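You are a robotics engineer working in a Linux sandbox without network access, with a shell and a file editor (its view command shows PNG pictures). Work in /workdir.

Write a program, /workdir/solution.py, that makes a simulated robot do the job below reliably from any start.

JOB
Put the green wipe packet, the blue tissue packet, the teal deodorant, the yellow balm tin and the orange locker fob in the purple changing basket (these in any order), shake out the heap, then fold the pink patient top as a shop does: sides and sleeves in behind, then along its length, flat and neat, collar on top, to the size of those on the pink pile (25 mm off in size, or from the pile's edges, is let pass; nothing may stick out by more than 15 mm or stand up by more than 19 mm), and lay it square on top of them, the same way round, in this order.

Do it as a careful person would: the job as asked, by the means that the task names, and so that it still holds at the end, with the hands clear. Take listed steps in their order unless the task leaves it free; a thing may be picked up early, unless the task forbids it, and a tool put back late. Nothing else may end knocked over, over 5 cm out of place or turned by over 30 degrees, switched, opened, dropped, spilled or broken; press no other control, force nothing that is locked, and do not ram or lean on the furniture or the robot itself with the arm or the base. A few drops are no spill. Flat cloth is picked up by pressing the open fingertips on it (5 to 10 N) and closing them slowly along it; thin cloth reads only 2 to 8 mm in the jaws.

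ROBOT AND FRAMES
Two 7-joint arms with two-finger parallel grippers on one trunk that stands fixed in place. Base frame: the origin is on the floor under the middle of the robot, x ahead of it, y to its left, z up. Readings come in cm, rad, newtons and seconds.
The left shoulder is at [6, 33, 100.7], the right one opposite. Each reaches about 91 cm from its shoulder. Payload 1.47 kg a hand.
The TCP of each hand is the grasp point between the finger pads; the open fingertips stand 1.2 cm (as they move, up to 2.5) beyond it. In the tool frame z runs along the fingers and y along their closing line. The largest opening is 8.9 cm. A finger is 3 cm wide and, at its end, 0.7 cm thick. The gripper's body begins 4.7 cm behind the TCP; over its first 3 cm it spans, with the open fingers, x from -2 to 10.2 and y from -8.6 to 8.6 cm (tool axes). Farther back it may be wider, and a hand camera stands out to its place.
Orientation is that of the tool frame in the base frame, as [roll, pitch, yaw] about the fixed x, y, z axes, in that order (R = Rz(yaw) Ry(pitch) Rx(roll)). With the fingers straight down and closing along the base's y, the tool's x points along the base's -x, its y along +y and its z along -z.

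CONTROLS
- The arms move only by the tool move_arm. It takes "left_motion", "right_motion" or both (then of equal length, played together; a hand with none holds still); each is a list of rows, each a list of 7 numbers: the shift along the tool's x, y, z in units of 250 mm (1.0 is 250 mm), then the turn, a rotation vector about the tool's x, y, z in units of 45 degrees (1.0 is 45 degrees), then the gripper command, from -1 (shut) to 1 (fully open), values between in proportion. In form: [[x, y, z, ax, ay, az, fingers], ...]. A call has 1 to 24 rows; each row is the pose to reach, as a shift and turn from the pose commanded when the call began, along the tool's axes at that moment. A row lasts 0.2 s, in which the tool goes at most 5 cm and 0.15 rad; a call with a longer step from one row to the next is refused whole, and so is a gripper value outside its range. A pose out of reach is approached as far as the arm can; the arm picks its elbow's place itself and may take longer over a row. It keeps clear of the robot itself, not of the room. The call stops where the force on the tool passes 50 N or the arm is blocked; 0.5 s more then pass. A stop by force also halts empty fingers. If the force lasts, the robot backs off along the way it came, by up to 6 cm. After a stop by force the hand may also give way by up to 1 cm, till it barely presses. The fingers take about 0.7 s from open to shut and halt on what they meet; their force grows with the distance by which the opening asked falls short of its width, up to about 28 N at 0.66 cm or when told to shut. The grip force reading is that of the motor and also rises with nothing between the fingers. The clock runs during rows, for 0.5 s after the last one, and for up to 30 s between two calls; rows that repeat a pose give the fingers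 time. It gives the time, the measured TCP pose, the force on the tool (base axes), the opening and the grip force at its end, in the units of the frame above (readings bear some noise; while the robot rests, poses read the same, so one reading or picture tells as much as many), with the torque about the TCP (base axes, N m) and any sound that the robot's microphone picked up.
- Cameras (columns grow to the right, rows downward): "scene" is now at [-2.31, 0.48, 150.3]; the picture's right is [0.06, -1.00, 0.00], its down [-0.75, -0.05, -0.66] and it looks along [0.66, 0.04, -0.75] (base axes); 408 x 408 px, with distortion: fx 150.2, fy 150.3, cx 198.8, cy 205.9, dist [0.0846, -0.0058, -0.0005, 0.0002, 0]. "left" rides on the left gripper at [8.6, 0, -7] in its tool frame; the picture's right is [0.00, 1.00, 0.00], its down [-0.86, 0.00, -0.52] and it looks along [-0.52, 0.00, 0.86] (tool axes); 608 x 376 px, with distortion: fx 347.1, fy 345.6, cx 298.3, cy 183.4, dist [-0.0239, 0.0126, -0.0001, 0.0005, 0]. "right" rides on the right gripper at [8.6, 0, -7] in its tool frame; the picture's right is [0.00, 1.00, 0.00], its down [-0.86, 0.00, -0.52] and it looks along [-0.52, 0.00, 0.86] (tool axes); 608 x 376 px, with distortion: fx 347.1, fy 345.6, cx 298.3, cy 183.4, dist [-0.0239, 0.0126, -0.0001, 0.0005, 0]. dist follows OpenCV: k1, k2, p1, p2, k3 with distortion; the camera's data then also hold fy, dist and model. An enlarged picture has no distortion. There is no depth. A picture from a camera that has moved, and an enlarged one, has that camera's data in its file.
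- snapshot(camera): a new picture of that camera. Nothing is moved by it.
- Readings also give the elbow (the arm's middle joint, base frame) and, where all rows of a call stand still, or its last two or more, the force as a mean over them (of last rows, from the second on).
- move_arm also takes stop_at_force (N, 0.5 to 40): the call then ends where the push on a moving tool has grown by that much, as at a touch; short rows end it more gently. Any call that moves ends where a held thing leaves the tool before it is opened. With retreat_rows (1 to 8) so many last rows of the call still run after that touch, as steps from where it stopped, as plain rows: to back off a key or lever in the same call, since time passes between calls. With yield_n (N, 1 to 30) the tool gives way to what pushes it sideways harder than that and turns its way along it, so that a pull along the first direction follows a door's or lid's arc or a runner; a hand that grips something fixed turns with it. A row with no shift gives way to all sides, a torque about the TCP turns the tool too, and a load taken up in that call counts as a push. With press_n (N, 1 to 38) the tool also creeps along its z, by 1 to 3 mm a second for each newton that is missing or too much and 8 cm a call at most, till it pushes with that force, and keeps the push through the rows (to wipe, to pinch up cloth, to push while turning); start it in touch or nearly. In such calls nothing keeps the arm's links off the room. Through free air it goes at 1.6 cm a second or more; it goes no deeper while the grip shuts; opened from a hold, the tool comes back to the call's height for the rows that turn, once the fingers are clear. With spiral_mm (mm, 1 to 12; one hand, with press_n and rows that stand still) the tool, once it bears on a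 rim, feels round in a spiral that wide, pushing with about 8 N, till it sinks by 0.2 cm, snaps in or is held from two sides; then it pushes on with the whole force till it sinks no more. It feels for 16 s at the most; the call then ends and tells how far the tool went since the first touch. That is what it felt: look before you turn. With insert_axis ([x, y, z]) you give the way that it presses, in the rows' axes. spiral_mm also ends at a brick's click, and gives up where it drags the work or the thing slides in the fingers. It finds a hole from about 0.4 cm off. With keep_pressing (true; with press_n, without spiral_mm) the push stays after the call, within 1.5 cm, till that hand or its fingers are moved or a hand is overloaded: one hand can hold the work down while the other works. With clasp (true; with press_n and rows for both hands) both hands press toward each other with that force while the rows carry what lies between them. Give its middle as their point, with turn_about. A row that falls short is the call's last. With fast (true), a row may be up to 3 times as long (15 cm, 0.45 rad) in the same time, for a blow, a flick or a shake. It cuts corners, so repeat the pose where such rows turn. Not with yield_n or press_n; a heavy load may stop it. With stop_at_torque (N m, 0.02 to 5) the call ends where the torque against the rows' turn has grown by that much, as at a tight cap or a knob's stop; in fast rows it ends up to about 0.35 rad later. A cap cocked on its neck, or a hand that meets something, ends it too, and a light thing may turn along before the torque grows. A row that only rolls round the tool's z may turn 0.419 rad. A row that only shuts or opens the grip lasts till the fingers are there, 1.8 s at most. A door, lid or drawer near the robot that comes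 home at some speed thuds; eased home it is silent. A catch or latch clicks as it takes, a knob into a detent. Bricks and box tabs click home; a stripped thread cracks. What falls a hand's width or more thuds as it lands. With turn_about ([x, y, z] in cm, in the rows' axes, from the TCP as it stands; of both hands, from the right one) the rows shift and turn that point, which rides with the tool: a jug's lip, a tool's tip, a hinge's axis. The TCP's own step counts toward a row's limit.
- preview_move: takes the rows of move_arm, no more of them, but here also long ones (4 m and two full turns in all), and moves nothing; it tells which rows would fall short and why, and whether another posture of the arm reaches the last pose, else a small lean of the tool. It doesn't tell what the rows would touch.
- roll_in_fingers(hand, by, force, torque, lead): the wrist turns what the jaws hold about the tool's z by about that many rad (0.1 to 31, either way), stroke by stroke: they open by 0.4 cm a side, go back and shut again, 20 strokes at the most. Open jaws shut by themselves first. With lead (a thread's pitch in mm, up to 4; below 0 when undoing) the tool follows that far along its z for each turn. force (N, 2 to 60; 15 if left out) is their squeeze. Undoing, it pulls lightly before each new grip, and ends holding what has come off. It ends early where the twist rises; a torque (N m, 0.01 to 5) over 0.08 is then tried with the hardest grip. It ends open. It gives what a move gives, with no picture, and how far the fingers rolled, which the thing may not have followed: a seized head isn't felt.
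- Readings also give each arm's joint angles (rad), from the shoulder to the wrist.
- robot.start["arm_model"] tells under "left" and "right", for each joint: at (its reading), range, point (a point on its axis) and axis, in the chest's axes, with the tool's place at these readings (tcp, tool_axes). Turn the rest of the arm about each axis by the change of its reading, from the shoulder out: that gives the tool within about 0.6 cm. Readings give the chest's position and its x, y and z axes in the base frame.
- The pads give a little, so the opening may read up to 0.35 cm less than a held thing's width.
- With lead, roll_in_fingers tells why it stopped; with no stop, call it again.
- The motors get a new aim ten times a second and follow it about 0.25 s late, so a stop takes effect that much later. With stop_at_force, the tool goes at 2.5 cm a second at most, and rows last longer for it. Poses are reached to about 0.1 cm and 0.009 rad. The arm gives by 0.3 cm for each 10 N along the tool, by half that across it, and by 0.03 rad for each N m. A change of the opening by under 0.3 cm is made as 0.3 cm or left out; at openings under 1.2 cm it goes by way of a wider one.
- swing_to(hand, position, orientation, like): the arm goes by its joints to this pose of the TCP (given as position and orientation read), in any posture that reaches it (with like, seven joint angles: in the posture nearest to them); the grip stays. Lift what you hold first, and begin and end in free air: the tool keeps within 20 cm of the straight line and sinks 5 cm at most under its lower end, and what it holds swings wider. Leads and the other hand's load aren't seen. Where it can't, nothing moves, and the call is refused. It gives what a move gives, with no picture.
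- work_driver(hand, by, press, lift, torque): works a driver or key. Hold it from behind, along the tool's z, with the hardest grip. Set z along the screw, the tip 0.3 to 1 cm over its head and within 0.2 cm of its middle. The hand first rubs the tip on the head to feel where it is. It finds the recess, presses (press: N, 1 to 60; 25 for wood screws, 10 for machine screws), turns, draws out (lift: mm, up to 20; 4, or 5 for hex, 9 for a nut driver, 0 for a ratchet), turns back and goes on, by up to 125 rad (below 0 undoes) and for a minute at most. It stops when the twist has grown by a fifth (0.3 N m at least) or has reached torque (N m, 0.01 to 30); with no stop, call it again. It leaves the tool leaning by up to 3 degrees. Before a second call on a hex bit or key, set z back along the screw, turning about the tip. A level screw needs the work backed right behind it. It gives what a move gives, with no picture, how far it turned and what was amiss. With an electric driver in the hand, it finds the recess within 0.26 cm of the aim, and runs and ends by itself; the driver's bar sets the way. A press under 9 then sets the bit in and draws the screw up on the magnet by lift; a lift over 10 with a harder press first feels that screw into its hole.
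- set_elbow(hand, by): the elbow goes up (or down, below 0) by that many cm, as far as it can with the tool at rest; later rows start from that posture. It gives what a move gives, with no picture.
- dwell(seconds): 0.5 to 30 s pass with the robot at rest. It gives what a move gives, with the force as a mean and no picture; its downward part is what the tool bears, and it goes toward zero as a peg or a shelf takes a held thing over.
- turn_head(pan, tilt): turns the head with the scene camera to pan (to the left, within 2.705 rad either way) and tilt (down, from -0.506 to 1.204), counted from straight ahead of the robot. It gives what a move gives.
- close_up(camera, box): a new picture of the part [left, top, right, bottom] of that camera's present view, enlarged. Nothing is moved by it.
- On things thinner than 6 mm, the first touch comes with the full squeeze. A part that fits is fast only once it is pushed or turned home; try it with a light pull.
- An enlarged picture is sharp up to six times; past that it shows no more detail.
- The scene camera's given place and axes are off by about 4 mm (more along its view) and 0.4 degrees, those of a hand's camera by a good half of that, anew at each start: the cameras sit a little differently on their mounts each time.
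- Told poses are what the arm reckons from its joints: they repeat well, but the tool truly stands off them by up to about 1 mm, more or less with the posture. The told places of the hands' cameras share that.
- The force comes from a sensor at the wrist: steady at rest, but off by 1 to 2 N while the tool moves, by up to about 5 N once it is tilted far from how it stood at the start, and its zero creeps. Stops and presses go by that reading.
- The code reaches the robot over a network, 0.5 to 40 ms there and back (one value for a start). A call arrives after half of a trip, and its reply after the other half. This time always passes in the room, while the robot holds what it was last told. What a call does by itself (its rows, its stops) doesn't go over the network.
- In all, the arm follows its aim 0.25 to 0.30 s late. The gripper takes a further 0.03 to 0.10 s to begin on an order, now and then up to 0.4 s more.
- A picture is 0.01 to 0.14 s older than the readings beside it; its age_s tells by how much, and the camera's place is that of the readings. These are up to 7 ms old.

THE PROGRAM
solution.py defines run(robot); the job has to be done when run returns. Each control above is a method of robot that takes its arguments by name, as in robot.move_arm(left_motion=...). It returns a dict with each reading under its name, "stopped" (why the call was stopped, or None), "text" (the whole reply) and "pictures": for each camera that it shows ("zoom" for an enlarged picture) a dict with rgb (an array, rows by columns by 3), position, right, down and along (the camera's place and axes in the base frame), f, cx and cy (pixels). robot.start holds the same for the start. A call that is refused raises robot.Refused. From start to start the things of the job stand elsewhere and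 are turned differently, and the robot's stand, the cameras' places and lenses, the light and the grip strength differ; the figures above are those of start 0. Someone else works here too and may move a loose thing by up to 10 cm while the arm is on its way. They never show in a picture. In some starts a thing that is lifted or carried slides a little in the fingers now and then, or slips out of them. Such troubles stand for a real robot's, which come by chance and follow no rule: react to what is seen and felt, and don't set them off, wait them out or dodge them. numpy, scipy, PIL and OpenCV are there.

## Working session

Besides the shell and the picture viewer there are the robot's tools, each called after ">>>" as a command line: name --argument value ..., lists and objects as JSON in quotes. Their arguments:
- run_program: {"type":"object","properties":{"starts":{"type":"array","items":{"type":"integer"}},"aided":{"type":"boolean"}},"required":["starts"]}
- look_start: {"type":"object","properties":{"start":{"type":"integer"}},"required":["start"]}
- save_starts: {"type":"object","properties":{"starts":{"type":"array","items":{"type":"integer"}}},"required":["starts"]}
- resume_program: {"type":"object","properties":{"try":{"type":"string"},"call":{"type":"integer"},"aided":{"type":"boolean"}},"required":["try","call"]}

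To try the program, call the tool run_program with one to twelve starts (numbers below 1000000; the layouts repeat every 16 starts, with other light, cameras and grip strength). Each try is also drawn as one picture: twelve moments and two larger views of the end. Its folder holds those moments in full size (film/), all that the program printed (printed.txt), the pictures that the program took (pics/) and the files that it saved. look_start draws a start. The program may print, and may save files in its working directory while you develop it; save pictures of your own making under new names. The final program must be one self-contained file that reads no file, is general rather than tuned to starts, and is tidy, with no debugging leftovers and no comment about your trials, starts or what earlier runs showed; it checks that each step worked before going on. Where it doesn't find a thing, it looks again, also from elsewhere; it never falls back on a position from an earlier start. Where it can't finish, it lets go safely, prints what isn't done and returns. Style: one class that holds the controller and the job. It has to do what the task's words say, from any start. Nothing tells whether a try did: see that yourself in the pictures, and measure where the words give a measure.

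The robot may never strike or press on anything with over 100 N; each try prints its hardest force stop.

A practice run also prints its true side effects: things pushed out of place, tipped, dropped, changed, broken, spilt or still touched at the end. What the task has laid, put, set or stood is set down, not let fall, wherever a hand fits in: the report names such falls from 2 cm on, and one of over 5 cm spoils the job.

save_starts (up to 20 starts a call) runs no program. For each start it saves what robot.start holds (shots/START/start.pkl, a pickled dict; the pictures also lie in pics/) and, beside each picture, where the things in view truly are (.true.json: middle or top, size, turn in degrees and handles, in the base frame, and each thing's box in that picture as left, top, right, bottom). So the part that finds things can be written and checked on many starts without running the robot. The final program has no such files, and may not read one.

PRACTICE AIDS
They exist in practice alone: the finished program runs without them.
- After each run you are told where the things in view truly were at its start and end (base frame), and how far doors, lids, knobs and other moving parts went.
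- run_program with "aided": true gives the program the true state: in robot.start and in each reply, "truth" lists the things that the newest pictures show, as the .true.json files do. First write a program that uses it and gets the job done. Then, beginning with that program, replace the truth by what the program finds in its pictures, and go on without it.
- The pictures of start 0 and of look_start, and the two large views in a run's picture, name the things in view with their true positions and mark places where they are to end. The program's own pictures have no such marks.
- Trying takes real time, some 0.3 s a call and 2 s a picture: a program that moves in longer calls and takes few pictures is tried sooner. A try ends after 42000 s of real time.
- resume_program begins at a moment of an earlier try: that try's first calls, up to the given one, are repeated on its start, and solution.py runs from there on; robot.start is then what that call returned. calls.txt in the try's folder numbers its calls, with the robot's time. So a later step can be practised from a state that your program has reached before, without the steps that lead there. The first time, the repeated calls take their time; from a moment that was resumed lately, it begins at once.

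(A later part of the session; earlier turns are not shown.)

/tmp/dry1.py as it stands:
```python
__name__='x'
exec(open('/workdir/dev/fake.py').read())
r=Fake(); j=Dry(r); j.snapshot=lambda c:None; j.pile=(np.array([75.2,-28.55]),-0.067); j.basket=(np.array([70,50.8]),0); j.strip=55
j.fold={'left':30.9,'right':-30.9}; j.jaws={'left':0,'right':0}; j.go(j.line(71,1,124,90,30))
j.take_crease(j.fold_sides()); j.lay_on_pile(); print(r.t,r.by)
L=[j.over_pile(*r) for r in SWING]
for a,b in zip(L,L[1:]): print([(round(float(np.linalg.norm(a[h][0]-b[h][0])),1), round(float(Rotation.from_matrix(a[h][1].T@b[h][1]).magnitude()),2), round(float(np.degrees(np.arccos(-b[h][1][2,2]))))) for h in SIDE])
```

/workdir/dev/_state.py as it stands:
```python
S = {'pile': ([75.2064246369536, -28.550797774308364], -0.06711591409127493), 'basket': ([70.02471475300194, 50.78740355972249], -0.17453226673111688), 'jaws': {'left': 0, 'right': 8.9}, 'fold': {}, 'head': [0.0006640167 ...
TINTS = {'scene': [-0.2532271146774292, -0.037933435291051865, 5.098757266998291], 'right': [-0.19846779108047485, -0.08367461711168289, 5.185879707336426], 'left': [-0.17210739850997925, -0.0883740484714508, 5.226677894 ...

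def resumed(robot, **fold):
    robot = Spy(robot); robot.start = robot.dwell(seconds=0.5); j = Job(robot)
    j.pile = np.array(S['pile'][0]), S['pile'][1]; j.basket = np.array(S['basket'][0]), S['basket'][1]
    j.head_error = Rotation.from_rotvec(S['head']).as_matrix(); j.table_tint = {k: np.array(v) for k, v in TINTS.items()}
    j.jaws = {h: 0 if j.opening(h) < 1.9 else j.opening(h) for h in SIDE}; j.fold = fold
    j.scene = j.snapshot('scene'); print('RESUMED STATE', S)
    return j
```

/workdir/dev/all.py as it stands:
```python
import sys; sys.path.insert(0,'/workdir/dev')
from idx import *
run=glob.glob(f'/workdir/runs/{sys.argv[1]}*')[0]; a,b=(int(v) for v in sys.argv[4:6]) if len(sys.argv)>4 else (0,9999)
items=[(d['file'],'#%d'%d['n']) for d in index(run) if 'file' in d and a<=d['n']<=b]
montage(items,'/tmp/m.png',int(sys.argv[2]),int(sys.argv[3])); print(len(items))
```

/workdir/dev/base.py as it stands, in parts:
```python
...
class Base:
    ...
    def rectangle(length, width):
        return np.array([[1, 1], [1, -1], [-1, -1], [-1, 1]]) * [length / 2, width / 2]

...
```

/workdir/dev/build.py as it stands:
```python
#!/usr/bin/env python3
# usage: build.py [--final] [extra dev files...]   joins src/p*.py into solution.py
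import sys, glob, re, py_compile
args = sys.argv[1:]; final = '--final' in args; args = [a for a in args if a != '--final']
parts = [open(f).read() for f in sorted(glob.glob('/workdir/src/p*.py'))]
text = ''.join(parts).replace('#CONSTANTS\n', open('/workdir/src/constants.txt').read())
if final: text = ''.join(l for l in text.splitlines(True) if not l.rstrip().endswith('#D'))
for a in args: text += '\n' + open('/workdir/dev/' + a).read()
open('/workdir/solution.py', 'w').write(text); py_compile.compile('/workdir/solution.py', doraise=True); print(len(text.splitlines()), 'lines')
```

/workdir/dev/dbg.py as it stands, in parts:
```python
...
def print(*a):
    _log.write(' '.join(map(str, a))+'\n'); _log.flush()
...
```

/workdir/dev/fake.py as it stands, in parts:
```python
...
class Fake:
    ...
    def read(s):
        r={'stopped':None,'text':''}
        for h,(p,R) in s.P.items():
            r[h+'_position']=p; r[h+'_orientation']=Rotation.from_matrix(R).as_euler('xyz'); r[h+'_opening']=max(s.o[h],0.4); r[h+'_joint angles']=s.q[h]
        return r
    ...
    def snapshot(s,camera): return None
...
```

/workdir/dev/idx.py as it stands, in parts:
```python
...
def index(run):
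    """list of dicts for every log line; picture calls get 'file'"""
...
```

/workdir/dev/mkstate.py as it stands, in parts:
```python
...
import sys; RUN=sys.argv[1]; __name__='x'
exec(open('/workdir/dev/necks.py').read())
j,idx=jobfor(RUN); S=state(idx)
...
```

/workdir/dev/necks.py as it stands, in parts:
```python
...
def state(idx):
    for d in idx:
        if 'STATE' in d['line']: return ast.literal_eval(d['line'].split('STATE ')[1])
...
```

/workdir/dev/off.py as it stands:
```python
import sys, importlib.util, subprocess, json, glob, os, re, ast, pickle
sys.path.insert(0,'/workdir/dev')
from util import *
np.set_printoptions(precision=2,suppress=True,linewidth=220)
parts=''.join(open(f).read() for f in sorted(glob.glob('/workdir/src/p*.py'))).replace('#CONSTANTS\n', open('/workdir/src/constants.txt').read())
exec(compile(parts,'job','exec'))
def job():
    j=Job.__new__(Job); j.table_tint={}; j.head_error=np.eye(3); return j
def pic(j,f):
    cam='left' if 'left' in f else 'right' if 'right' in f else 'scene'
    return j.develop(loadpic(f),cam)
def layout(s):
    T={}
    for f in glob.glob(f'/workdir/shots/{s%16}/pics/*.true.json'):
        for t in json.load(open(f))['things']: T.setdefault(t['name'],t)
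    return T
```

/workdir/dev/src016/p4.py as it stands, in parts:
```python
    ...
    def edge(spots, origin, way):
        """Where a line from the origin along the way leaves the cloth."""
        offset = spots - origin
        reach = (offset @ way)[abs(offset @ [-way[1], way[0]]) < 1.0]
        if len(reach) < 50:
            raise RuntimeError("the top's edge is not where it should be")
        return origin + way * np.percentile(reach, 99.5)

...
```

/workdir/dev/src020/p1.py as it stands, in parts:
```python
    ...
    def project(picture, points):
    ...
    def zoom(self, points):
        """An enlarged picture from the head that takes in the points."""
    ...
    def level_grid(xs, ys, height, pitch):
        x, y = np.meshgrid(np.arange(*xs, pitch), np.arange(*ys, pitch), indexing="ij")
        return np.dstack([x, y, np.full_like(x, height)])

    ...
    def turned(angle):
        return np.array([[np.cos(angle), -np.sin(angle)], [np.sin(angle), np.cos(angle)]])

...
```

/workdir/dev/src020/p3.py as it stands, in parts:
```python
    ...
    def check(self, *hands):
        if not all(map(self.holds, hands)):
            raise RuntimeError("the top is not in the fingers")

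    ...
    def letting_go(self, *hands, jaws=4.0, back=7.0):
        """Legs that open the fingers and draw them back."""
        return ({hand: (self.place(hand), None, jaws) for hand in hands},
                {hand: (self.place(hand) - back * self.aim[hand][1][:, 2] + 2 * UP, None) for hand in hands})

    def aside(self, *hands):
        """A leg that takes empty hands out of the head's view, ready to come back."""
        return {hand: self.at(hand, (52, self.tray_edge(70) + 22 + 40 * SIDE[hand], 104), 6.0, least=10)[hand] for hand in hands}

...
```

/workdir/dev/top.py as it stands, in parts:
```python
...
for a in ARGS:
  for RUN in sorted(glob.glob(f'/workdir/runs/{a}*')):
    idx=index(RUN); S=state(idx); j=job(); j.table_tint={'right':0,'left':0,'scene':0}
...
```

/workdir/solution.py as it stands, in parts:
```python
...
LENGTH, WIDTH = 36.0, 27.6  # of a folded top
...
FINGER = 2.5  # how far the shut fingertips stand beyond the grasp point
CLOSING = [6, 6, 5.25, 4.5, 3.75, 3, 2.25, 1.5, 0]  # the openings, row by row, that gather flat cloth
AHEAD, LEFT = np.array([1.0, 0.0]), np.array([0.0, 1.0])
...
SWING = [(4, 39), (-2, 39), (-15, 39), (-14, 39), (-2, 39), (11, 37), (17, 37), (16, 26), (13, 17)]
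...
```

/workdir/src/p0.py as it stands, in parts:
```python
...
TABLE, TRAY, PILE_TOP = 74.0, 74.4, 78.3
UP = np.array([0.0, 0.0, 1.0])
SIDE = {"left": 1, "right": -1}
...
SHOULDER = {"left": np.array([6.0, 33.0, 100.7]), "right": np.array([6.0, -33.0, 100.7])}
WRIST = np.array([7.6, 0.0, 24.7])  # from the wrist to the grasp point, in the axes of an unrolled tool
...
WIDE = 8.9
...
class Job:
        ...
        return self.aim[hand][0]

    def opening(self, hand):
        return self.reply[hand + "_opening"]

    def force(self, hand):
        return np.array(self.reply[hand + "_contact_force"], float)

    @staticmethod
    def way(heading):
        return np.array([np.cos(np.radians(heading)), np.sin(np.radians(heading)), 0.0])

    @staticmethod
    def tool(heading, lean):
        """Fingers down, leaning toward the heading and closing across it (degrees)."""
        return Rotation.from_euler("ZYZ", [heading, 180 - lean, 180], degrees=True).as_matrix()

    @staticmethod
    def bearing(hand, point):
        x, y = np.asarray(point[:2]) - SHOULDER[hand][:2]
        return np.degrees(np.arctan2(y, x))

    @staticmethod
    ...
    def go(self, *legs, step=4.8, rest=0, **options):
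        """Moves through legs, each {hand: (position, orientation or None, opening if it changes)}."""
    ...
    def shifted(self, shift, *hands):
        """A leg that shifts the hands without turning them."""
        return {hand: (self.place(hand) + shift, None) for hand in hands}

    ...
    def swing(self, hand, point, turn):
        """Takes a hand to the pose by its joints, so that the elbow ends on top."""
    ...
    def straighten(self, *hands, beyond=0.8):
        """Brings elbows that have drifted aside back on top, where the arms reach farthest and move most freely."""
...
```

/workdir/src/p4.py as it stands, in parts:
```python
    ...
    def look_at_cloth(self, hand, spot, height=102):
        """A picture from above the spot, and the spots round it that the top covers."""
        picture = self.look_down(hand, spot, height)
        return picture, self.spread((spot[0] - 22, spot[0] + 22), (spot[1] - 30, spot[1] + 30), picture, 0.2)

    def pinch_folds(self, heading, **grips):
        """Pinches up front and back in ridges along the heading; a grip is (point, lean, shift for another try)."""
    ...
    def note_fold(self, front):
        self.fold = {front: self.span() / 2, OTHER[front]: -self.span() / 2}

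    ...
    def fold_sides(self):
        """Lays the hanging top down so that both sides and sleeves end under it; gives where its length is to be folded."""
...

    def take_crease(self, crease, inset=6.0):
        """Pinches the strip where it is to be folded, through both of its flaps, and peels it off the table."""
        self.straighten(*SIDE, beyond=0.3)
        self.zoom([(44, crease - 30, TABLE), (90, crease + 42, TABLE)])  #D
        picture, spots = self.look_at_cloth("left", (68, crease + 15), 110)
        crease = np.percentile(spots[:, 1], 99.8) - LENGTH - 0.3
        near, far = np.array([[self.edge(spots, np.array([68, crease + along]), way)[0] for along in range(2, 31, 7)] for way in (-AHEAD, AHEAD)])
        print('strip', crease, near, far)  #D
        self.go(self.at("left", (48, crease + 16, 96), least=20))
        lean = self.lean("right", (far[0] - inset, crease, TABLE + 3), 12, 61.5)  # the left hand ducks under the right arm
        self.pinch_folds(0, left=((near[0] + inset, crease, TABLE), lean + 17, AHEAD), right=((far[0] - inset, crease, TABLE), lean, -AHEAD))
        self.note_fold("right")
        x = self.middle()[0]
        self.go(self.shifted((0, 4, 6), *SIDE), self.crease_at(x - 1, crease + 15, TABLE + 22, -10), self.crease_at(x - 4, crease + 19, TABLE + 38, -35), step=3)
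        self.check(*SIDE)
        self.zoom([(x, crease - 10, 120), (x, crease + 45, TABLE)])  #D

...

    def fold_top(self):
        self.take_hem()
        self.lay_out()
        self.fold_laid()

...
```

View /tmp/t.png

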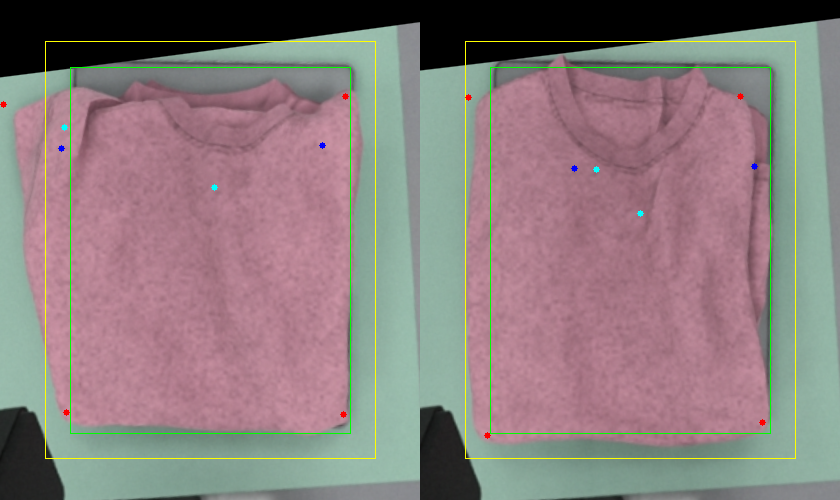

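View /workdir/runs/024_start213/film.png

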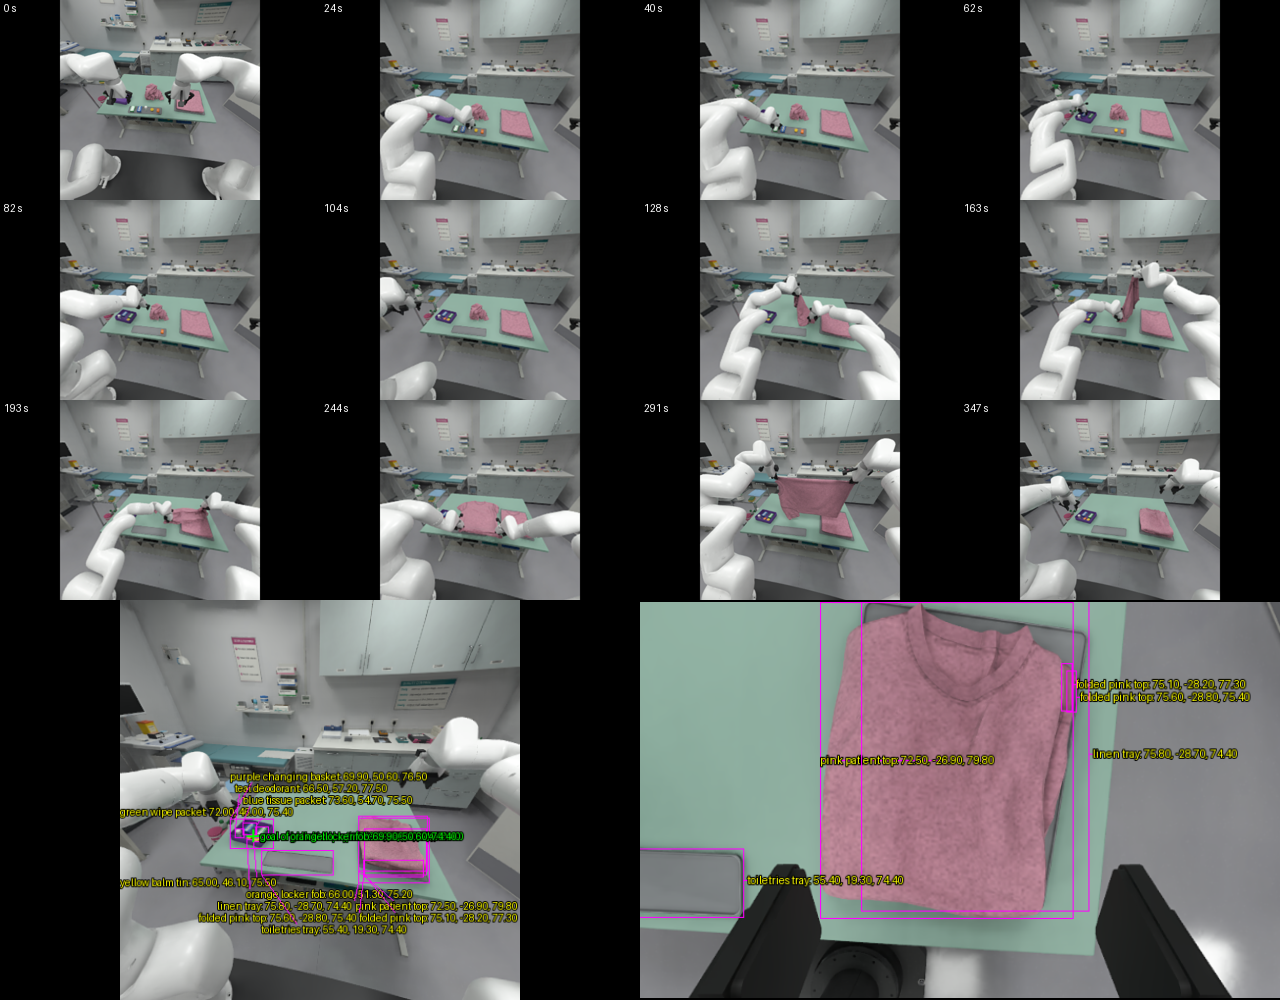

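```bash
cd /workdir; python3 - <<'E'
s=open('/workdir/src/p4.py').read()
a=s.index("    def take_crease"); b=s.index("    def fold_top")
new='''    def take_crease(self, crease, inset=4.0):
        """Pinches the strip where it is to be folded, through both of its flaps, and peels it off the table."""
        self.straighten(*SIDE, beyond=0.3)
        picture, spots = self.look_at_cloth("left", (68, crease + 15), 110)
        crease = np.percentile(spots[:, 1], 99.8) - LENGTH - 0.3
        near, far = np.array([[self.edge(spots, np.array([68, crease + along]), way)[0] for along in range(2, 31, 7)] for way in (-AHEAD, AHEAD)])
        print('strip', crease, near, far)  #D
        self.go(self.at("left", (48, crease + 16, 96), least=20))
        lean = self.lean("right", (far[0] - inset, crease, TABLE + 3), 12, 62.5)
        self.slant = {"left": max(lean + 14, 32), "right": lean}  # the left hand ducks under the right arm
        self.pinch_folds(0, left=((near[0] + inset, crease, TABLE), self.slant["left"], AHEAD),
                         right=((far[0] - inset, crease, TABLE), lean, -AHEAD))
        self.note_fold("right")
        self.fold = {hand: along + 0.25 * np.sign(along) for hand, along in self.fold.items()}
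        x = self.middle()[0]
        self.go(self.crease_at(x, crease + 4, TABLE + 7, 0), self.crease_at(x - 2, crease + 14, TABLE + 22, -10),
                self.crease_at(x - 5, crease + 17, TABLE + 38, -35), step=3)
        self.check(*SIDE)
        self.zoom([(x, crease - 10, 120), (x, crease + 45, TABLE)])  #D

    def crease_at(self, x, y, z, heading, least=0):
        """A leg that brings the crease's middle there. The hands only pitch about the crease, as far as their reach asks."""
        leg = {}
        for hand, along in self.fold.items():
            for pitch in range(least, 76):
                turn = Rotation.from_euler("ZX", [heading, pitch], degrees=True).as_matrix() @ self.tool(0, self.slant[hand])
                point = (x, y, z) + along * self.way(heading) - FINGER * turn[:, 2]
                leg[hand] = point, turn
                if np.linalg.norm(point - turn @ WRIST - SHOULDER[hand]) < 63.5:
                    break
            print('   pitch', hand, pitch, np.linalg.norm(point - turn @ WRIST - SHOULDER[hand]))  #D
        return leg

    def over_pile(self, ahead, height, least=20):
        """A leg that holds the crease square to the pile, that far past its near edge and that high over it."""
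        middle, angle = self.pile[:2]
        return self.crease_at(*middle + self.turned(angle) @ (ahead - LENGTH / 2, -0.6), PILE_TOP + height, np.degrees(angle) - 90, least)

    def lay_on_pile(self, swing=SWING):
        self.go(self.over_pile(*swing[0]), rest=3, step=3.5)
        self.straighten(*SIDE, beyond=0.3)
        self.zoom([(*self.pile[0] - 26, 120), (*self.pile[0] + 26, TABLE)])  #D
        self.go(*[self.over_pile(*row) for row in swing[1:]], step=14.8)
        self.zoom([(*self.pile[0] - 26, TABLE), (*self.pile[0] + 26, TABLE)])  #D
        self.go(self.over_pile(6, 9), self.over_pile(2.6, 2.3, 48), step=2.5)
        self.check(*SIDE)
        self.zoom([(*self.pile[0] - 26, TABLE), (*self.pile[0] + 26, TABLE)])  #D
        self.go(*self.letting_go(*SIDE, jaws=2.5))
        self.go(self.shifted(12 * UP, *SIDE), self.aside(*SIDE))
        self.straighten("right", beyond=0.3)

'''
s=s[:a]+new+s[b:]
open('/workdir/src/p4.py','w').write(s)
E
cat > dev/views.py <<'E'
def views(j):
    print('== views'); j.zoom([(*j.pile[0] - 26, TABLE), (*j.pile[0] + 26, TABLE)])
    for dy in (-7, 7):
        j.go({'right': ((j.pile[0][0] - 4, j.pile[0][1] + dy, 110), j.tool(0, 27), WIDE)}); j.snapshot('right')
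E
cat > dev/r1.py <<'E'
def run(robot):
    j = resumed(robot, left=30.93, right=-30.93)
    crease = j.fold_sides()
    CLOSING[:] = [7.5, 7.5, 6.4, 5.3, 4.2, 3.1, 2.0, 0]
    j.take_crease(crease, 4.0)
    j.lay_on_pile()
    views(j)
    c, a = j.pile[:2]; turn = j.tool(np.degrees(a), 10)
    at = lambda u, v, z: {'right': ((*(c + j.turned(a) @ (u - 18, v)), z), turn, 4.5)}
    for v in (9, 0, -9):
        j.go(at(2.5, v, 87), at(2.5, v, PILE_TOP + 2.3 + 0.9)); print('pat', j.force('right'))
        j.go(at(2.5, v, 87))
    views(j)
E
python3 dev/build.py dbg.py _state.py views.py r1.py; cd dev; python3 /tmp/dry1.py | head -60
```

```text
962 lines
lacks [np.float64(3.5500000000000043), np.float64(3.5500000000000043)]
lacks [np.float64(-2.7744660194174813), np.float64(-2.4103883495145695)]
strip -4.7268167138541335 [55. 55. 55. 55. 55.] [82.4 82.4 82.4 82.4 82.4]
pinch {'left': ([59.0, -4.7, 74.0], 0.4), 'right': ([78.4, -4.7, 74.0], 0.4)}
   pitch right 15 63.45854860621864
   pitch left 0 46.92301444027145
   pitch right 34 63.39347404179125
   pitch left 0 38.51745895450703
   pitch right 45 63.352119897050095
   pitch left 0 44.62793778127658
   pitch right 20 62.278160366375445
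   pitch left 36 63.23141631037666
   pitch right 20 57.89509549705071
   pitch left 20 63.33181742393082
   pitch right 20 49.57418549941104
   pitch left 20 54.40908733640758
   pitch right 20 50.14367089272492
   pitch left 20 55.0378223207865
   pitch right 20 57.89509549705071
   pitch left 20 63.33181742393082
   pitch right 29 63.14176172108495
   pitch left 52 63.364985053027375
   pitch right 41 63.380774961023164
   pitch left 75 63.33609077510465
   pitch right 26 63.42220262224253
   pitch left 55 63.42593103366726
   pitch right 20 60.0660729214771
   pitch left 37 63.40193821484383
fast ['lay_on_pile', '<module>'] 9
   pitch right 20 51.76493304718173
   pitch left 20 60.808255154128084
   pitch right 48 39.510940891488595
   pitch left 48 51.7767988136123
41.900000000000006 {'<module>': 3.3, 'fold_sides': 12.1, 'look_at_cloth': 2.1, 'take_crease': 5.0, 'pinch': 5.7, 'lay_on_pile': 13.7}
   pitch right 20 62.278160366375445
   pitch left 36 63.23141631037666
   pitch right 20 57.89509549705071
   pitch left 20 63.33181742393082
   pitch right 20 49.57418549941104
   pitch left 20 54.40908733640758
   pitch right 20 50.14367089272492
   pitch left 20 55.0378223207865
   pitch right 20 57.89509549705071
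   pitch left 20 63.33181742393082
   pitch right 29 63.14176172108495
   pitch left 52 63.364985053027375
   pitch right 41 63.380774961023164
   pitch left 75 63.33609077510465
   pitch right 26 63.42220262224253
   pitch left 55 63.42593103366726
   pitch right 20 60.0660729214771
   pitch left 37 63.40193821484383
[(5.5, 0.28, 39), (6.0, 0.0, 28)]
[(13.0, 0.0, 39), (13.0, 0.0, 28)]
[(1.0, 0.0, 39), (1.0, 0.0, 28)]
[(12.0, 0.0, 39), (12.0, 0.0, 28)]
[(12.4, 0.56, 59), (12.8, 0.16, 35)]
[(5.7, 0.4, 78), (5.6, 0.21, 45)]
[(10.4, 0.35, 62), (10.7, 0.26, 32)]
[(8.9, 0.31, 49), (9.3, 0.1, 28)]
```

```bash
cd /workdir; python3 - <<'E'
s=open('/workdir/src/p4.py').read()
s=s.replace("if np.linalg.norm(point - turn @ WRIST - SHOULDER[hand]) < 63.5:","if self.wrist_distance(hand, point, turn) < 63.3:")
s=s.replace("            print('   pitch', hand, pitch, np.linalg.norm(point - turn @ WRIST - SHOULDER[hand]))  #D\n","")
open('/workdir/src/p4.py','w').write(s)
s=open('/workdir/src/p0.py').read()
s=s.replace("""    @staticmethod
    def lean(""","""    @staticmethod
    def wrist_distance(hand, point, turn):
        x, y, z = turn.T @ (point - SHOULDER[hand])
        return np.hypot(np.hypot(x, y) - WRIST[0], z - WRIST[2])

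    @staticmethod
    def lean(""")
open('/workdir/src/p0.py','w').write(s)
E
python3 dev/build.py dbg.py _state.py views.py r1.py; cd dev; python3 /tmp/dry1.py | head -60
```

```text
966 lines
lacks [np.float64(3.5500000000000043), np.float64(3.5500000000000043)]
lacks [np.float64(-2.7744660194174813), np.float64(-2.4103883495145695)]
strip -4.7268167138541335 [55. 55. 55. 55. 55.] [82.4 82.4 82.4 82.4 82.4]
pinch {'left': ([59.0, -4.7, 74.0], 0.4), 'right': ([78.4, -4.7, 74.0], 0.4)}
fast ['lay_on_pile', '<module>'] 8
41.7 {'<module>': 3.3, 'fold_sides': 12.1, 'look_at_cloth': 2.1, 'take_crease': 5.0, 'pinch': 5.7, 'lay_on_pile': 13.5}
[(5.9, 0.03, 39), (6.0, 0.0, 28)]
[(13.0, 0.0, 39), (13.0, 0.0, 28)]
[(1.0, 0.0, 39), (1.0, 0.0, 28)]
[(12.0, 0.0, 39), (12.0, 0.0, 28)]
[(12.7, 0.26, 47), (13.2, 0.0, 28)]
[(5.6, 0.3, 59), (6.0, 0.02, 29)]
[(10.6, 0.28, 48), (11.0, 0.02, 28)]
[(9.1, 0.28, 39), (9.5, 0.0, 28)]
```

>>> resume_program --try "020_start213" --call 163 --aided true

```text
start 213: the program ran to its end; ended at 368 s after 47 calls; force stops 0; side effects: none; picture: runs/025_start213/film.png
truly, at the start (base frame, cm): green wipe packet middle [55.2, 32.8, 75.4], turned 1.0 degrees; cubicle basket top [69.9, 50.6, 74.4], turned -100.0 degrees; blue tissue packet middle [55.3, 25.3, 75.5], turned 1.0 degrees; teal deodorant middle [55.5, 18.3, 77.5], turned -89.0 degrees; yellow balm tin middle [55.6, 11.9, 75.5], turned -89.0 degrees; orange locker fob middle [55.7, 5.5, 75.2], turned -89.0 degrees; pink patient top middle [80.2, 14.3, 78.4], its own corners (two of the hem, then the upper outer ends) [[70.8, 13.4, 74.4], [81.2, 16.1, 74.2], [72.1, 1.7, 75.2], [73.3, 20.2, 74.1]], the middle of its top edge [91.1, 11.1, 74.5],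 12% lying open; toiletries tray middle [55.4, 19.3, 74.4], turned -89.0 degrees
truly, at the end (base frame, cm): green wipe packet middle [72.0, 46.0, 75.4], turned -10.0 degrees; cubicle basket top [69.9, 50.6, 74.4], turned -100.0 degrees; blue tissue packet middle [73.6, 54.7, 75.5], turned -10.0 degrees; teal deodorant middle [66.5, 57.2, 77.5], turned -99.0 degrees; yellow balm tin middle [65.0, 46.1, 75.5], turned -98.0 degrees; orange locker fob middle [66.0, 51.3, 75.2], turned -100.0 degrees; pink patient top middle [73.8, -28.0, 79.4], its own corners (two of the hem, then the upper outer ends) [[86.8, -20.4, 78.7], [82.4, -45.6, 74.3], [80.0, -29.0, 78.8], [86.7, -25.7, 78.6]], the middle of its top edge [93.8, -30.8, 78.3], 35% lying open; folded pink top middle [75.0, -28.2, 77.3], turned -93.0 degrees; purple changing basket middle [69.9, 50.6, 76.5], turned -100.0 degrees; folded pink top middle [75.6, -28.8, 75.4], turned -96.0 degrees; linen tray middle [75.8, -28.7, 74.4], turned -95.0 degrees; toiletries tray middle [55.4, 19.3, 74.4], turned -89.0 degrees
```

```bash
cd /workdir; sed "s/ TRUTH {.*'top_z': \([0-9.]*\)[^}]*}/ top \1/; s/ STATE.*//" runs/025_start213/log.txt | sed 's/ j \[/ [/g' | cut -c1-230 | tail -n +17; python3 dev/all.py 025 4 420 15 99; python3 dev/top.py 025
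```

```text
#13 293s swing_to top 80.5 t 307.3 late 1.1 | r [ 52.  -30.6 104. ] F [-0.2 -0.2  0.4] o 5.95 [ 0.1 -0.2 -0.   2.1 -0.   1.1 -0. ] 
#14 297s move_arm top 80.5 t 310.3 late 0.9 | l [ 63.3  13.7 109.9] F [0.1 0.2 0.5] o 8.89 [ 0.1  0.1  0.2  1.8 -0.   0.8  0. ] 
#15 297s snapshot top 80.5
strip -6.324826122109687 [55.8 55.2 55.  54.6 54.2] [83.  84.2 84.  84.2 83.8]
#16 300s move_arm top 80.5 t 312.7 late 0.9 | l [48.   9.8 95.9] F [ 0.3 -0.1  0.5] o 8.89 [ 0.2 -0.2  0.3  2.4  0.1  0.6 -0.1] 
#17 329s move_arm top 80.4 t 316.3 late 0.9 | l [59.8 -6.1 77.5] F [ 0.  -0.3  0.3] o 7.49 [ 0.6  0.7  0.1  1.7 -1.1  0.5  1.6] | r [79.8 -6.4 77.8] F [ 0.1 -0.2  0.4] o 7.49 [ 0.4  1.2  0.   0.8 -0.2  0.8  0.5] 
#18 555s move_arm top 80.7 t 325.0 late 6.6 | l [60.1 -6.3 77.3] F [ 0.  -0.6  6.9] o 0.75 [ 0.6  0.7  0.1  1.7 -1.2  0.4  1.6] | r [79.9 -6.3 77.2] F [-0.1 -1.2  7. ] o 0.75 [ 0.4  1.2  0.   0.8 -0.2  0.8  0.5] 
#19 574s move_arm top 80.6 t 325.8 late 0.1 | l [59.9 -6.2 78. ] F [0.  0.  0.5] o 0.68 [ 0.6  0.7  0.1  1.7 -1.1  0.5  1.6] | r [79.7 -6.4 77.9] F [-0.2 -0.4  0.5] o 0.73 [ 0.4  1.2  0.   0.8 -0.2  0.8  0.5] 
pinch {'left': ([59.8, -6.3, 74.0], 0.68), 'right': ([79.0, -6.3, 74.0], 0.73)}
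#20 699s move_arm top 114.1 t 330.3 late 1.0 | l [ 56.9  17.  113.6] F [ 0.3 -0.4 -0.3] o 0.68 [ 0.2 -0.2  0.   2.   0.3  0.8 -0.5] | r [ 72.7   4.7 113.1] F [-0.3 -0.1 -0.2] o 0.73 [ 0.6  0.6 -0.   0.9 -0.1  1.   1.3] 
#21 699s close_up top 114.1
#22 850s move_arm top 118.8 t 334.2 late 0.2 | l [ 61.3 -17.1 118.5] F [-0.2 -0.5 -0.1] o 0.68 [ 0.5  0.6  0.3  0.8  0.1  1.1 -1.1] | r [ 59.7 -37.  118.8] F [ 0.2 -0.2 -0.5] o 0.73 [ 0.4  0.  -0.3  1.5 -0.4  1.3  1.8] 
#23 878s set_elbow top 118.9 t 335.1 late 0.4 | r [ 59.7 -37.  118.8] F [ 0.2  0.  -0.4] o 0.73 [ 0.4  0.  -0.3  1.5 -0.4  1.3  1.8] right hand out of reach, approached as far as the arm can: row 1
#24 879s close_up top 118.9
#25 981s move_arm top 96.9 t 338.3 late 1.1 | l [ 70.3 -17.5  96.5] F [-0.1 -0.4  0.2] o 0.68 [ 0.4  1.   0.4  0.9  0.1  0.8 -1.2] | r [ 68.7 -37.7  97. ] F [ 0.1 -0.1 -0.2] o 0.68 [ 0.4  0.4 -0.4  1.7 -0.4  0.8  1.9] 
#26 981s close_up top 96.9
#27 1058s move_arm top 82.1 t 341.7 late 1.1 | l [ 59.  -16.7  81.3] F [-0.1 -1.1  2.4] o 0.68 [ 0.5  0.9  0.3  1.8  0.1 -0.5 -1.4] | r [ 57.3 -37.1  81.5] F [0.  0.2 1. ] o 0.68 [ 1.3  1.1 -1.4  2.5 -0.7 -0.6  3.1] 
#28 1059s close_up top 82.1
#29 1086s move_arm top 82.2 t 343.2 late 0.4 | l [ 55.  -12.5  87.2] F [ 0.2 -0.1  0.7] o 2.47 [ 0.5  0.6  0.3  2.1  0.1 -0.5 -1.4] | r [ 52.5 -34.4  87.8] F [ 0.2 -0.6  0.4] o 2.47 [ 1.7  0.8 -1.6  2.7 -0.5 -0.3  2.7] 
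#30 1099s move_arm top 82.2 t 348.9 late 1.4 | l [ 51.8  49.3 103.9] F [ 0.1 -0.3  0.4] o 5.95 [ 1.5  0.3 -2.   2.   0.4  1.1 -0.3] | r [ 51.9 -30.6 103.4] F [ 0.  -0.4  0.2] o 6.01 [ 2.6  0.2 -2.6  2.1  0.1  1.1 -0.1] 
#31 1103s swing_to top 82.2 t 352.8 late 3.4 | r [ 52.  -30.7 103.9] F [ 0.  -0.3  0.3] o 6.01 [ 0.1 -0.2 -0.   2.1 -0.   1.1  0. ] 
== views
#32 1103s close_up top 82.2
#33 1105s move_arm top 82.2 t 354.3 late 0.0 | r [ 71.2 -35.6 110.2] F [ 0.  -0.2  0.4] o 8.89 [ 0.   0.2 -0.1  1.5  0.   0.9 -0.1] 
#34 1106s snapshot top 82.2
#35 1108s move_arm top 82.2 t 356.3 late 0.9 | r [ 71.3 -21.7 110.2] F [-0.2 -0.3  0.1] o 8.89 [ 0.2  0.3 -0.   1.5 -0.1  0.9  0.2] 
#36 1108s snapshot top 82.2
#37 1119s move_arm top 82.1 t 358.5 late 0.1 | r [ 60.5 -18.6  81.7] F [ 0.1 -0.6  2. ] o 4.47 [ 0.3  0.4  0.   2.  -0.1  0.5  0.4] 
pat [ 0.1 -0.6  2. ]
#38 1137s move_arm top 82.2 t 360.2 late 0.8 | r [ 60.5 -18.5  87.1] F [ 0.  -0.2  0.1] o 4.47 [ 0.3  0.3  0.   2.  -0.1  0.7  0.4] 
#39 1144s move_arm top 82.2 t 361.6 late 0.1 | r [ 59.9 -27.5  81.7] F [ 0.1 -0.3  0.4] o 4.47 [ 0.1  0.3 -0.   2.1 -0.1  0.5  0.2] 
pat [ 0.1 -0.3  0.4]
#40 1158s move_arm top 82.2 t 362.6 late 0.1 | r [ 59.9 -27.5  87.2] F [-0.1 -0.5  0.1] o 4.47 [ 0.1  0.2 -0.   2.1 -0.   0.6  0.2] 
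#41 1170s move_arm top 82.2 t 363.9 late -0.0 | r [ 59.2 -36.6  81.8] F [ 0.  -0.7  2.9] o 4.52 [-0.   0.3 -0.1  2.2  0.   0.5 -0. ] 
pat [ 0.  -0.7  2.9]
#42 1188s move_arm top 82.2 t 364.9 late 0.1 | r [ 59.2 -36.5  87.1] F [-0.2 -0.4  0.1] o 4.47 [-0.   0.2 -0.1  2.1  0.   0.6 -0. ] 
== views
#43 1188s close_up top 82.2
#44 1192s move_arm top 82.2 t 366.8 late 0.2 | r [ 71.2 -35.5 110.2] F [-0.4 -0.2  0.6] o 8.89 [-0.   0.2 -0.   1.5  0.   0.9 -0.1] 
#45 1192s snapshot top 82.2
#46 1194s move_arm top 82.2 t 368.3 late 0.4 | r [ 71.2 -21.5 110.2] F [-0.2 -0.5  0.3] o 8.89 [ 0.2  0.3  0.   1.5 -0.1  0.9  0.3] 
#47 1194s snapshot top 82.2
11
025_start213 34 top 82.2 corners [[-17.5, 14.1, 81.5], [-17.9, -13.4, 79.8], [15.3, -15.4, 77.0], [16.1, 17.1, 79.3]] neck [18.7 -1. ]
025_start213 36 top 82.2 corners [[-17.5, 14.1, 81.5], [-17.9, -13.4, 79.8], [15.3, -15.4, 77.0], [16.1, 17.1, 79.3]] neck [18.7 -1. ]
025_start213 45 top 82.2 corners [[-17.8, 14.1, 80.9], [-18.3, -13.3, 79.4], [15.3, -15.4, 77.0], [16.1, 17.1, 79.4]] neck [18.7 -1. ]
025_start213 47 top 82.2 corners [[-17.8, 14.1, 80.9], [-18.3, -13.3, 79.4], [15.3, -15.4, 77.0], [16.1, 17.1, 79.4]] neck [18.7 -1. ]
```

View /tmp/m.png

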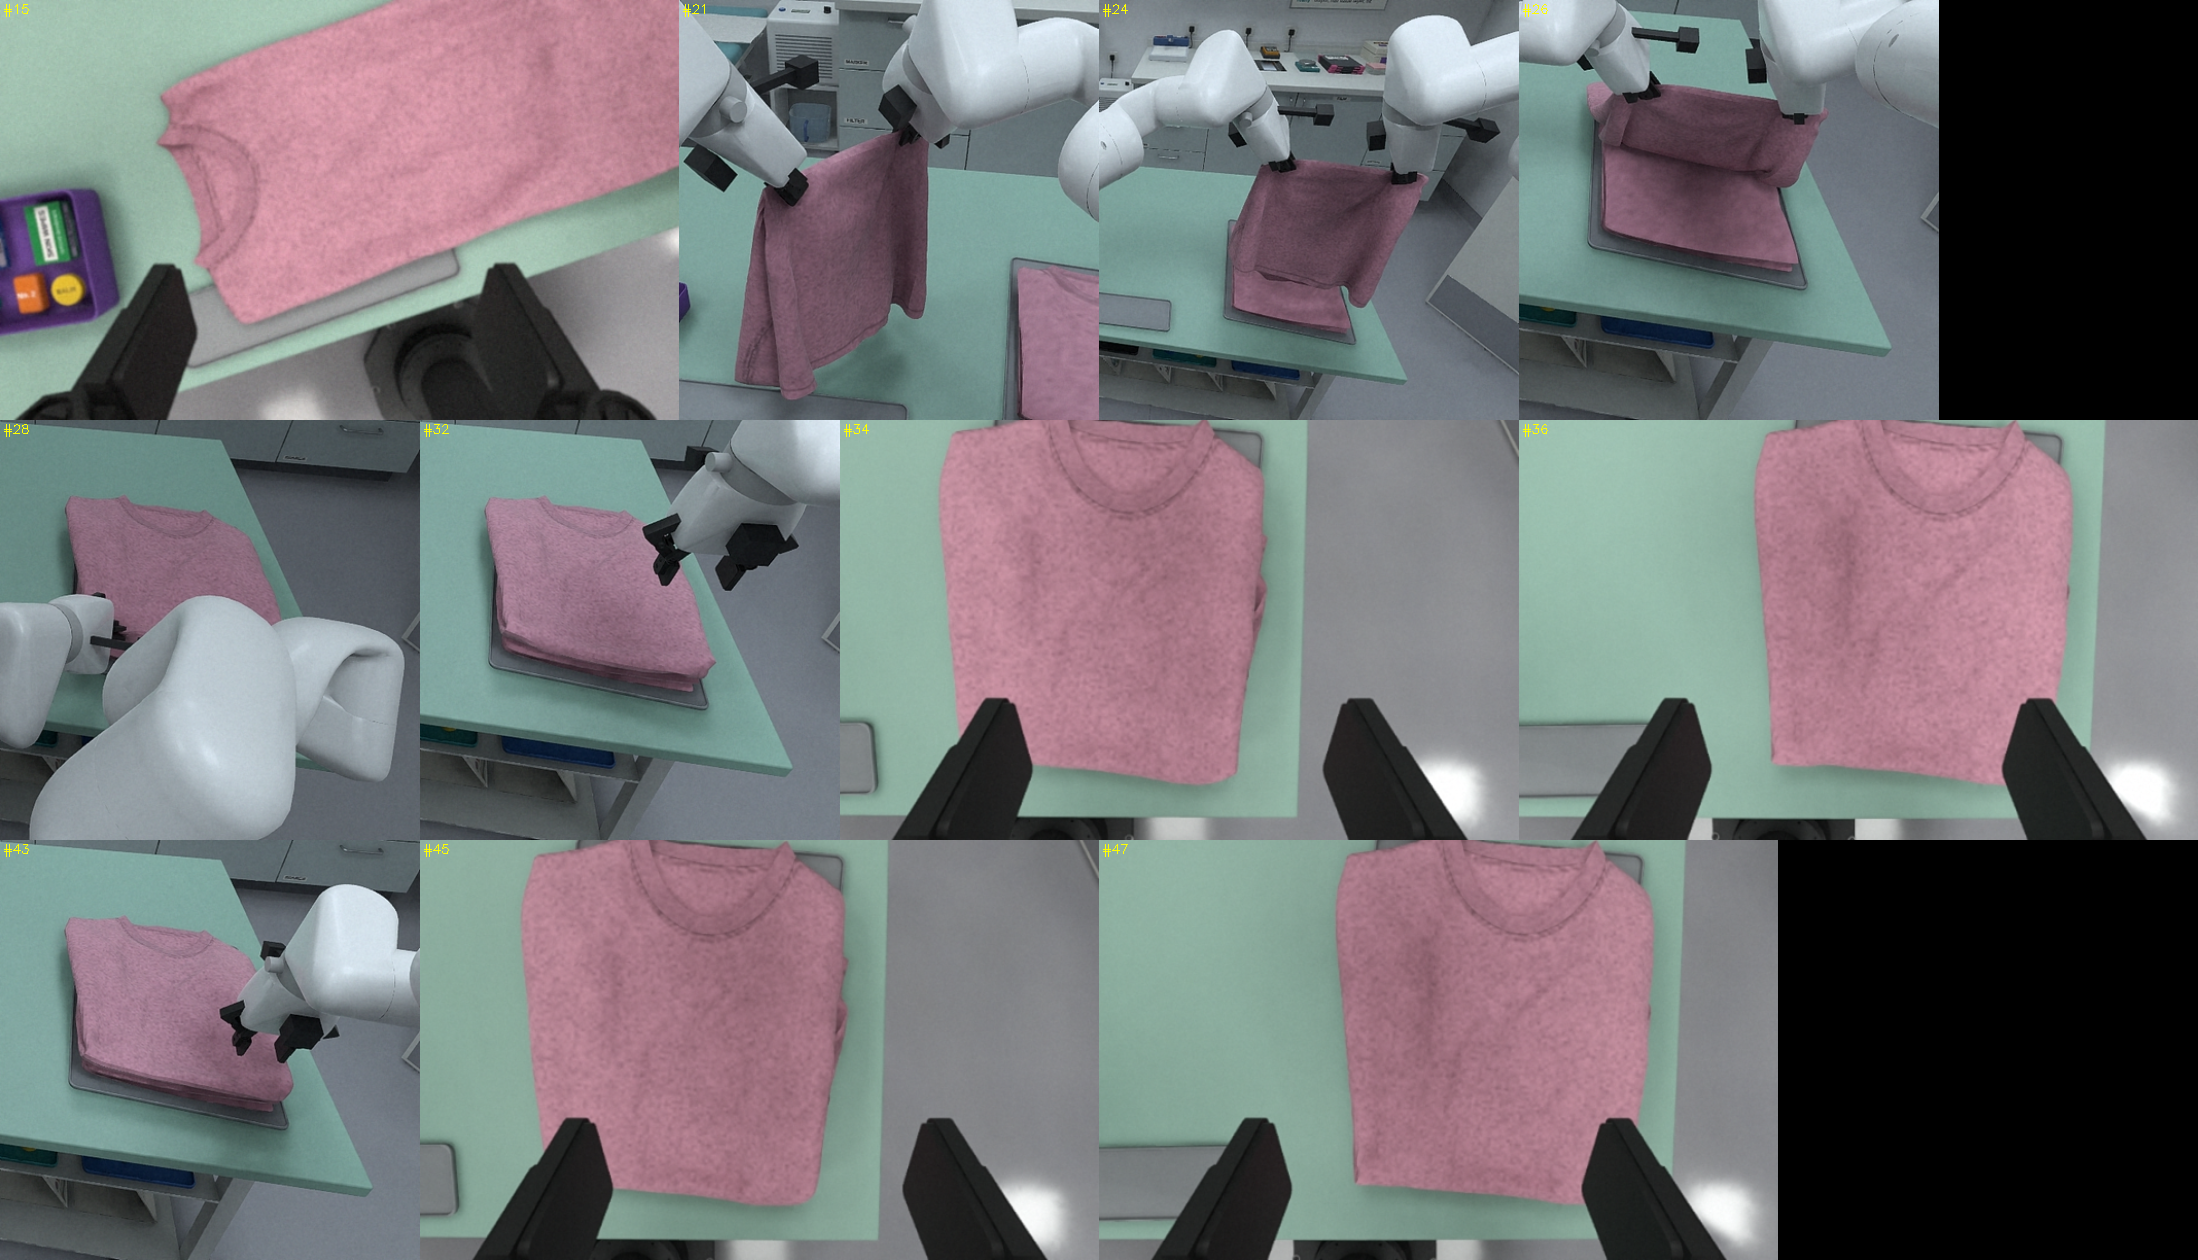

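```bash
cd /workdir; cat > dev/stereo.py <<'E'
# usage: stereo.py RUN... : height maps from the last pairs of right-hand pictures
import sys; ARGS=sys.argv[1:]; __name__='x'
exec(open('/workdir/dev/necks.py').read())
def heights(j,files,c,ang,pitch=0.15):
    g0=j.level_grid((-24,24),(-20,20),0,pitch); xy=g0[...,:2]@j.turned(ang).T+c; P=[pic(j,f) for f in files]
    L=[np.log(cv2.GaussianBlur(cv2.imread(f).astype(np.float32).mean(2),(0,0),0.7)+4) for f in files]; L=[np.clip(l-cv2.GaussianBlur(l,(0,0),4),-.08,.08) for l in L]
    zs=np.arange(74,85,0.15); sc=[]
    for z in zs:
        g=np.dstack([xy,np.full(xy.shape[:2],z)]); a,b=[cv2.remap(l,j.project(p,g).astype(np.float32),None,cv2.INTER_LINEAR) for l,p in zip(L,P)]
        B=lambda v:cv2.GaussianBlur(v,(0,0),4.5); sc.append(B(a*b)/np.sqrt(B(a*a)*B(b*b)+1e-12))
    sc=np.array(sc); H=zs[sc.argmax(0)]; g=np.dstack([xy,H])
    ims=[cv2.remap(cv2.imread(f),j.project(p,g).astype(np.float32),None,cv2.INTER_LINEAR) for f,p in zip(files,P)]
    pink=np.all([im[...,2].astype(int)>im[...,1].astype(int)+25 for im in ims],0)&(sc.max(0)>0.45)
    return g0,H,pink,ims[0]
if True:
  out=[]
  for a in ARGS:
   for RUN in sorted(glob.glob(f'/workdir/runs/{a}*')):
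    idx=index(RUN); S=state(idx); j=job(); j.table_tint={'right':0,'left':0,'scene':0}
    for i,d in enumerate(idx):
        if d['line'].startswith('== views'):
            ds=[e for e in idx[i:] if 'file' in e and '_right' in e['file']][:2]
            g0,H,pink,im=heights(j,[e['file'] for e in ds],np.array(S['pile'][0]),S['pile'][1])
            v=cv2.applyColorMap(np.clip((H-78.3)/4.5*255,0,255).astype(np.uint8),cv2.COLORMAP_JET); v[~pink]=im[~pink]//2
            v=cv2.resize(np.ascontiguousarray(v[::-1,::-1]),None,fx=1.5,fy=1.5); px=lambda q:(int((20-q[1])*10),int((24-q[0])*10))
            cv2.rectangle(v,px((18.6,14.3)),px((-18.6,-14.3)),(255,255,255),1)
            h=H[pink]-78.3; msg=f"{os.path.basename(RUN)} med {np.median(h):.1f} p90 {np.percentile(h,90):.1f} p99 {np.percentile(h,99):.1f} top {ds[0].get('truth',{}).get('top_z',0)-78.3:.1f}"
            cv2.putText(v,msg,(3,13),0,0.42,(255,255,255),1); print(msg); out.append(v)
  n=min(4,len(out))
  while len(out)%n: out.append(out[0]*0)
  cv2.imwrite('/tmp/t.png',np.vstack([np.hstack(out[i:i+n]) for i in range(0,len(out),n)]))
E
python3 dev/stereo.py 025
```

```text
025_start213 med 2.0 p90 3.5 p99 4.1 top 3.9
025_start213 med 2.0 p90 3.5 p99 4.1 top 3.9
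```

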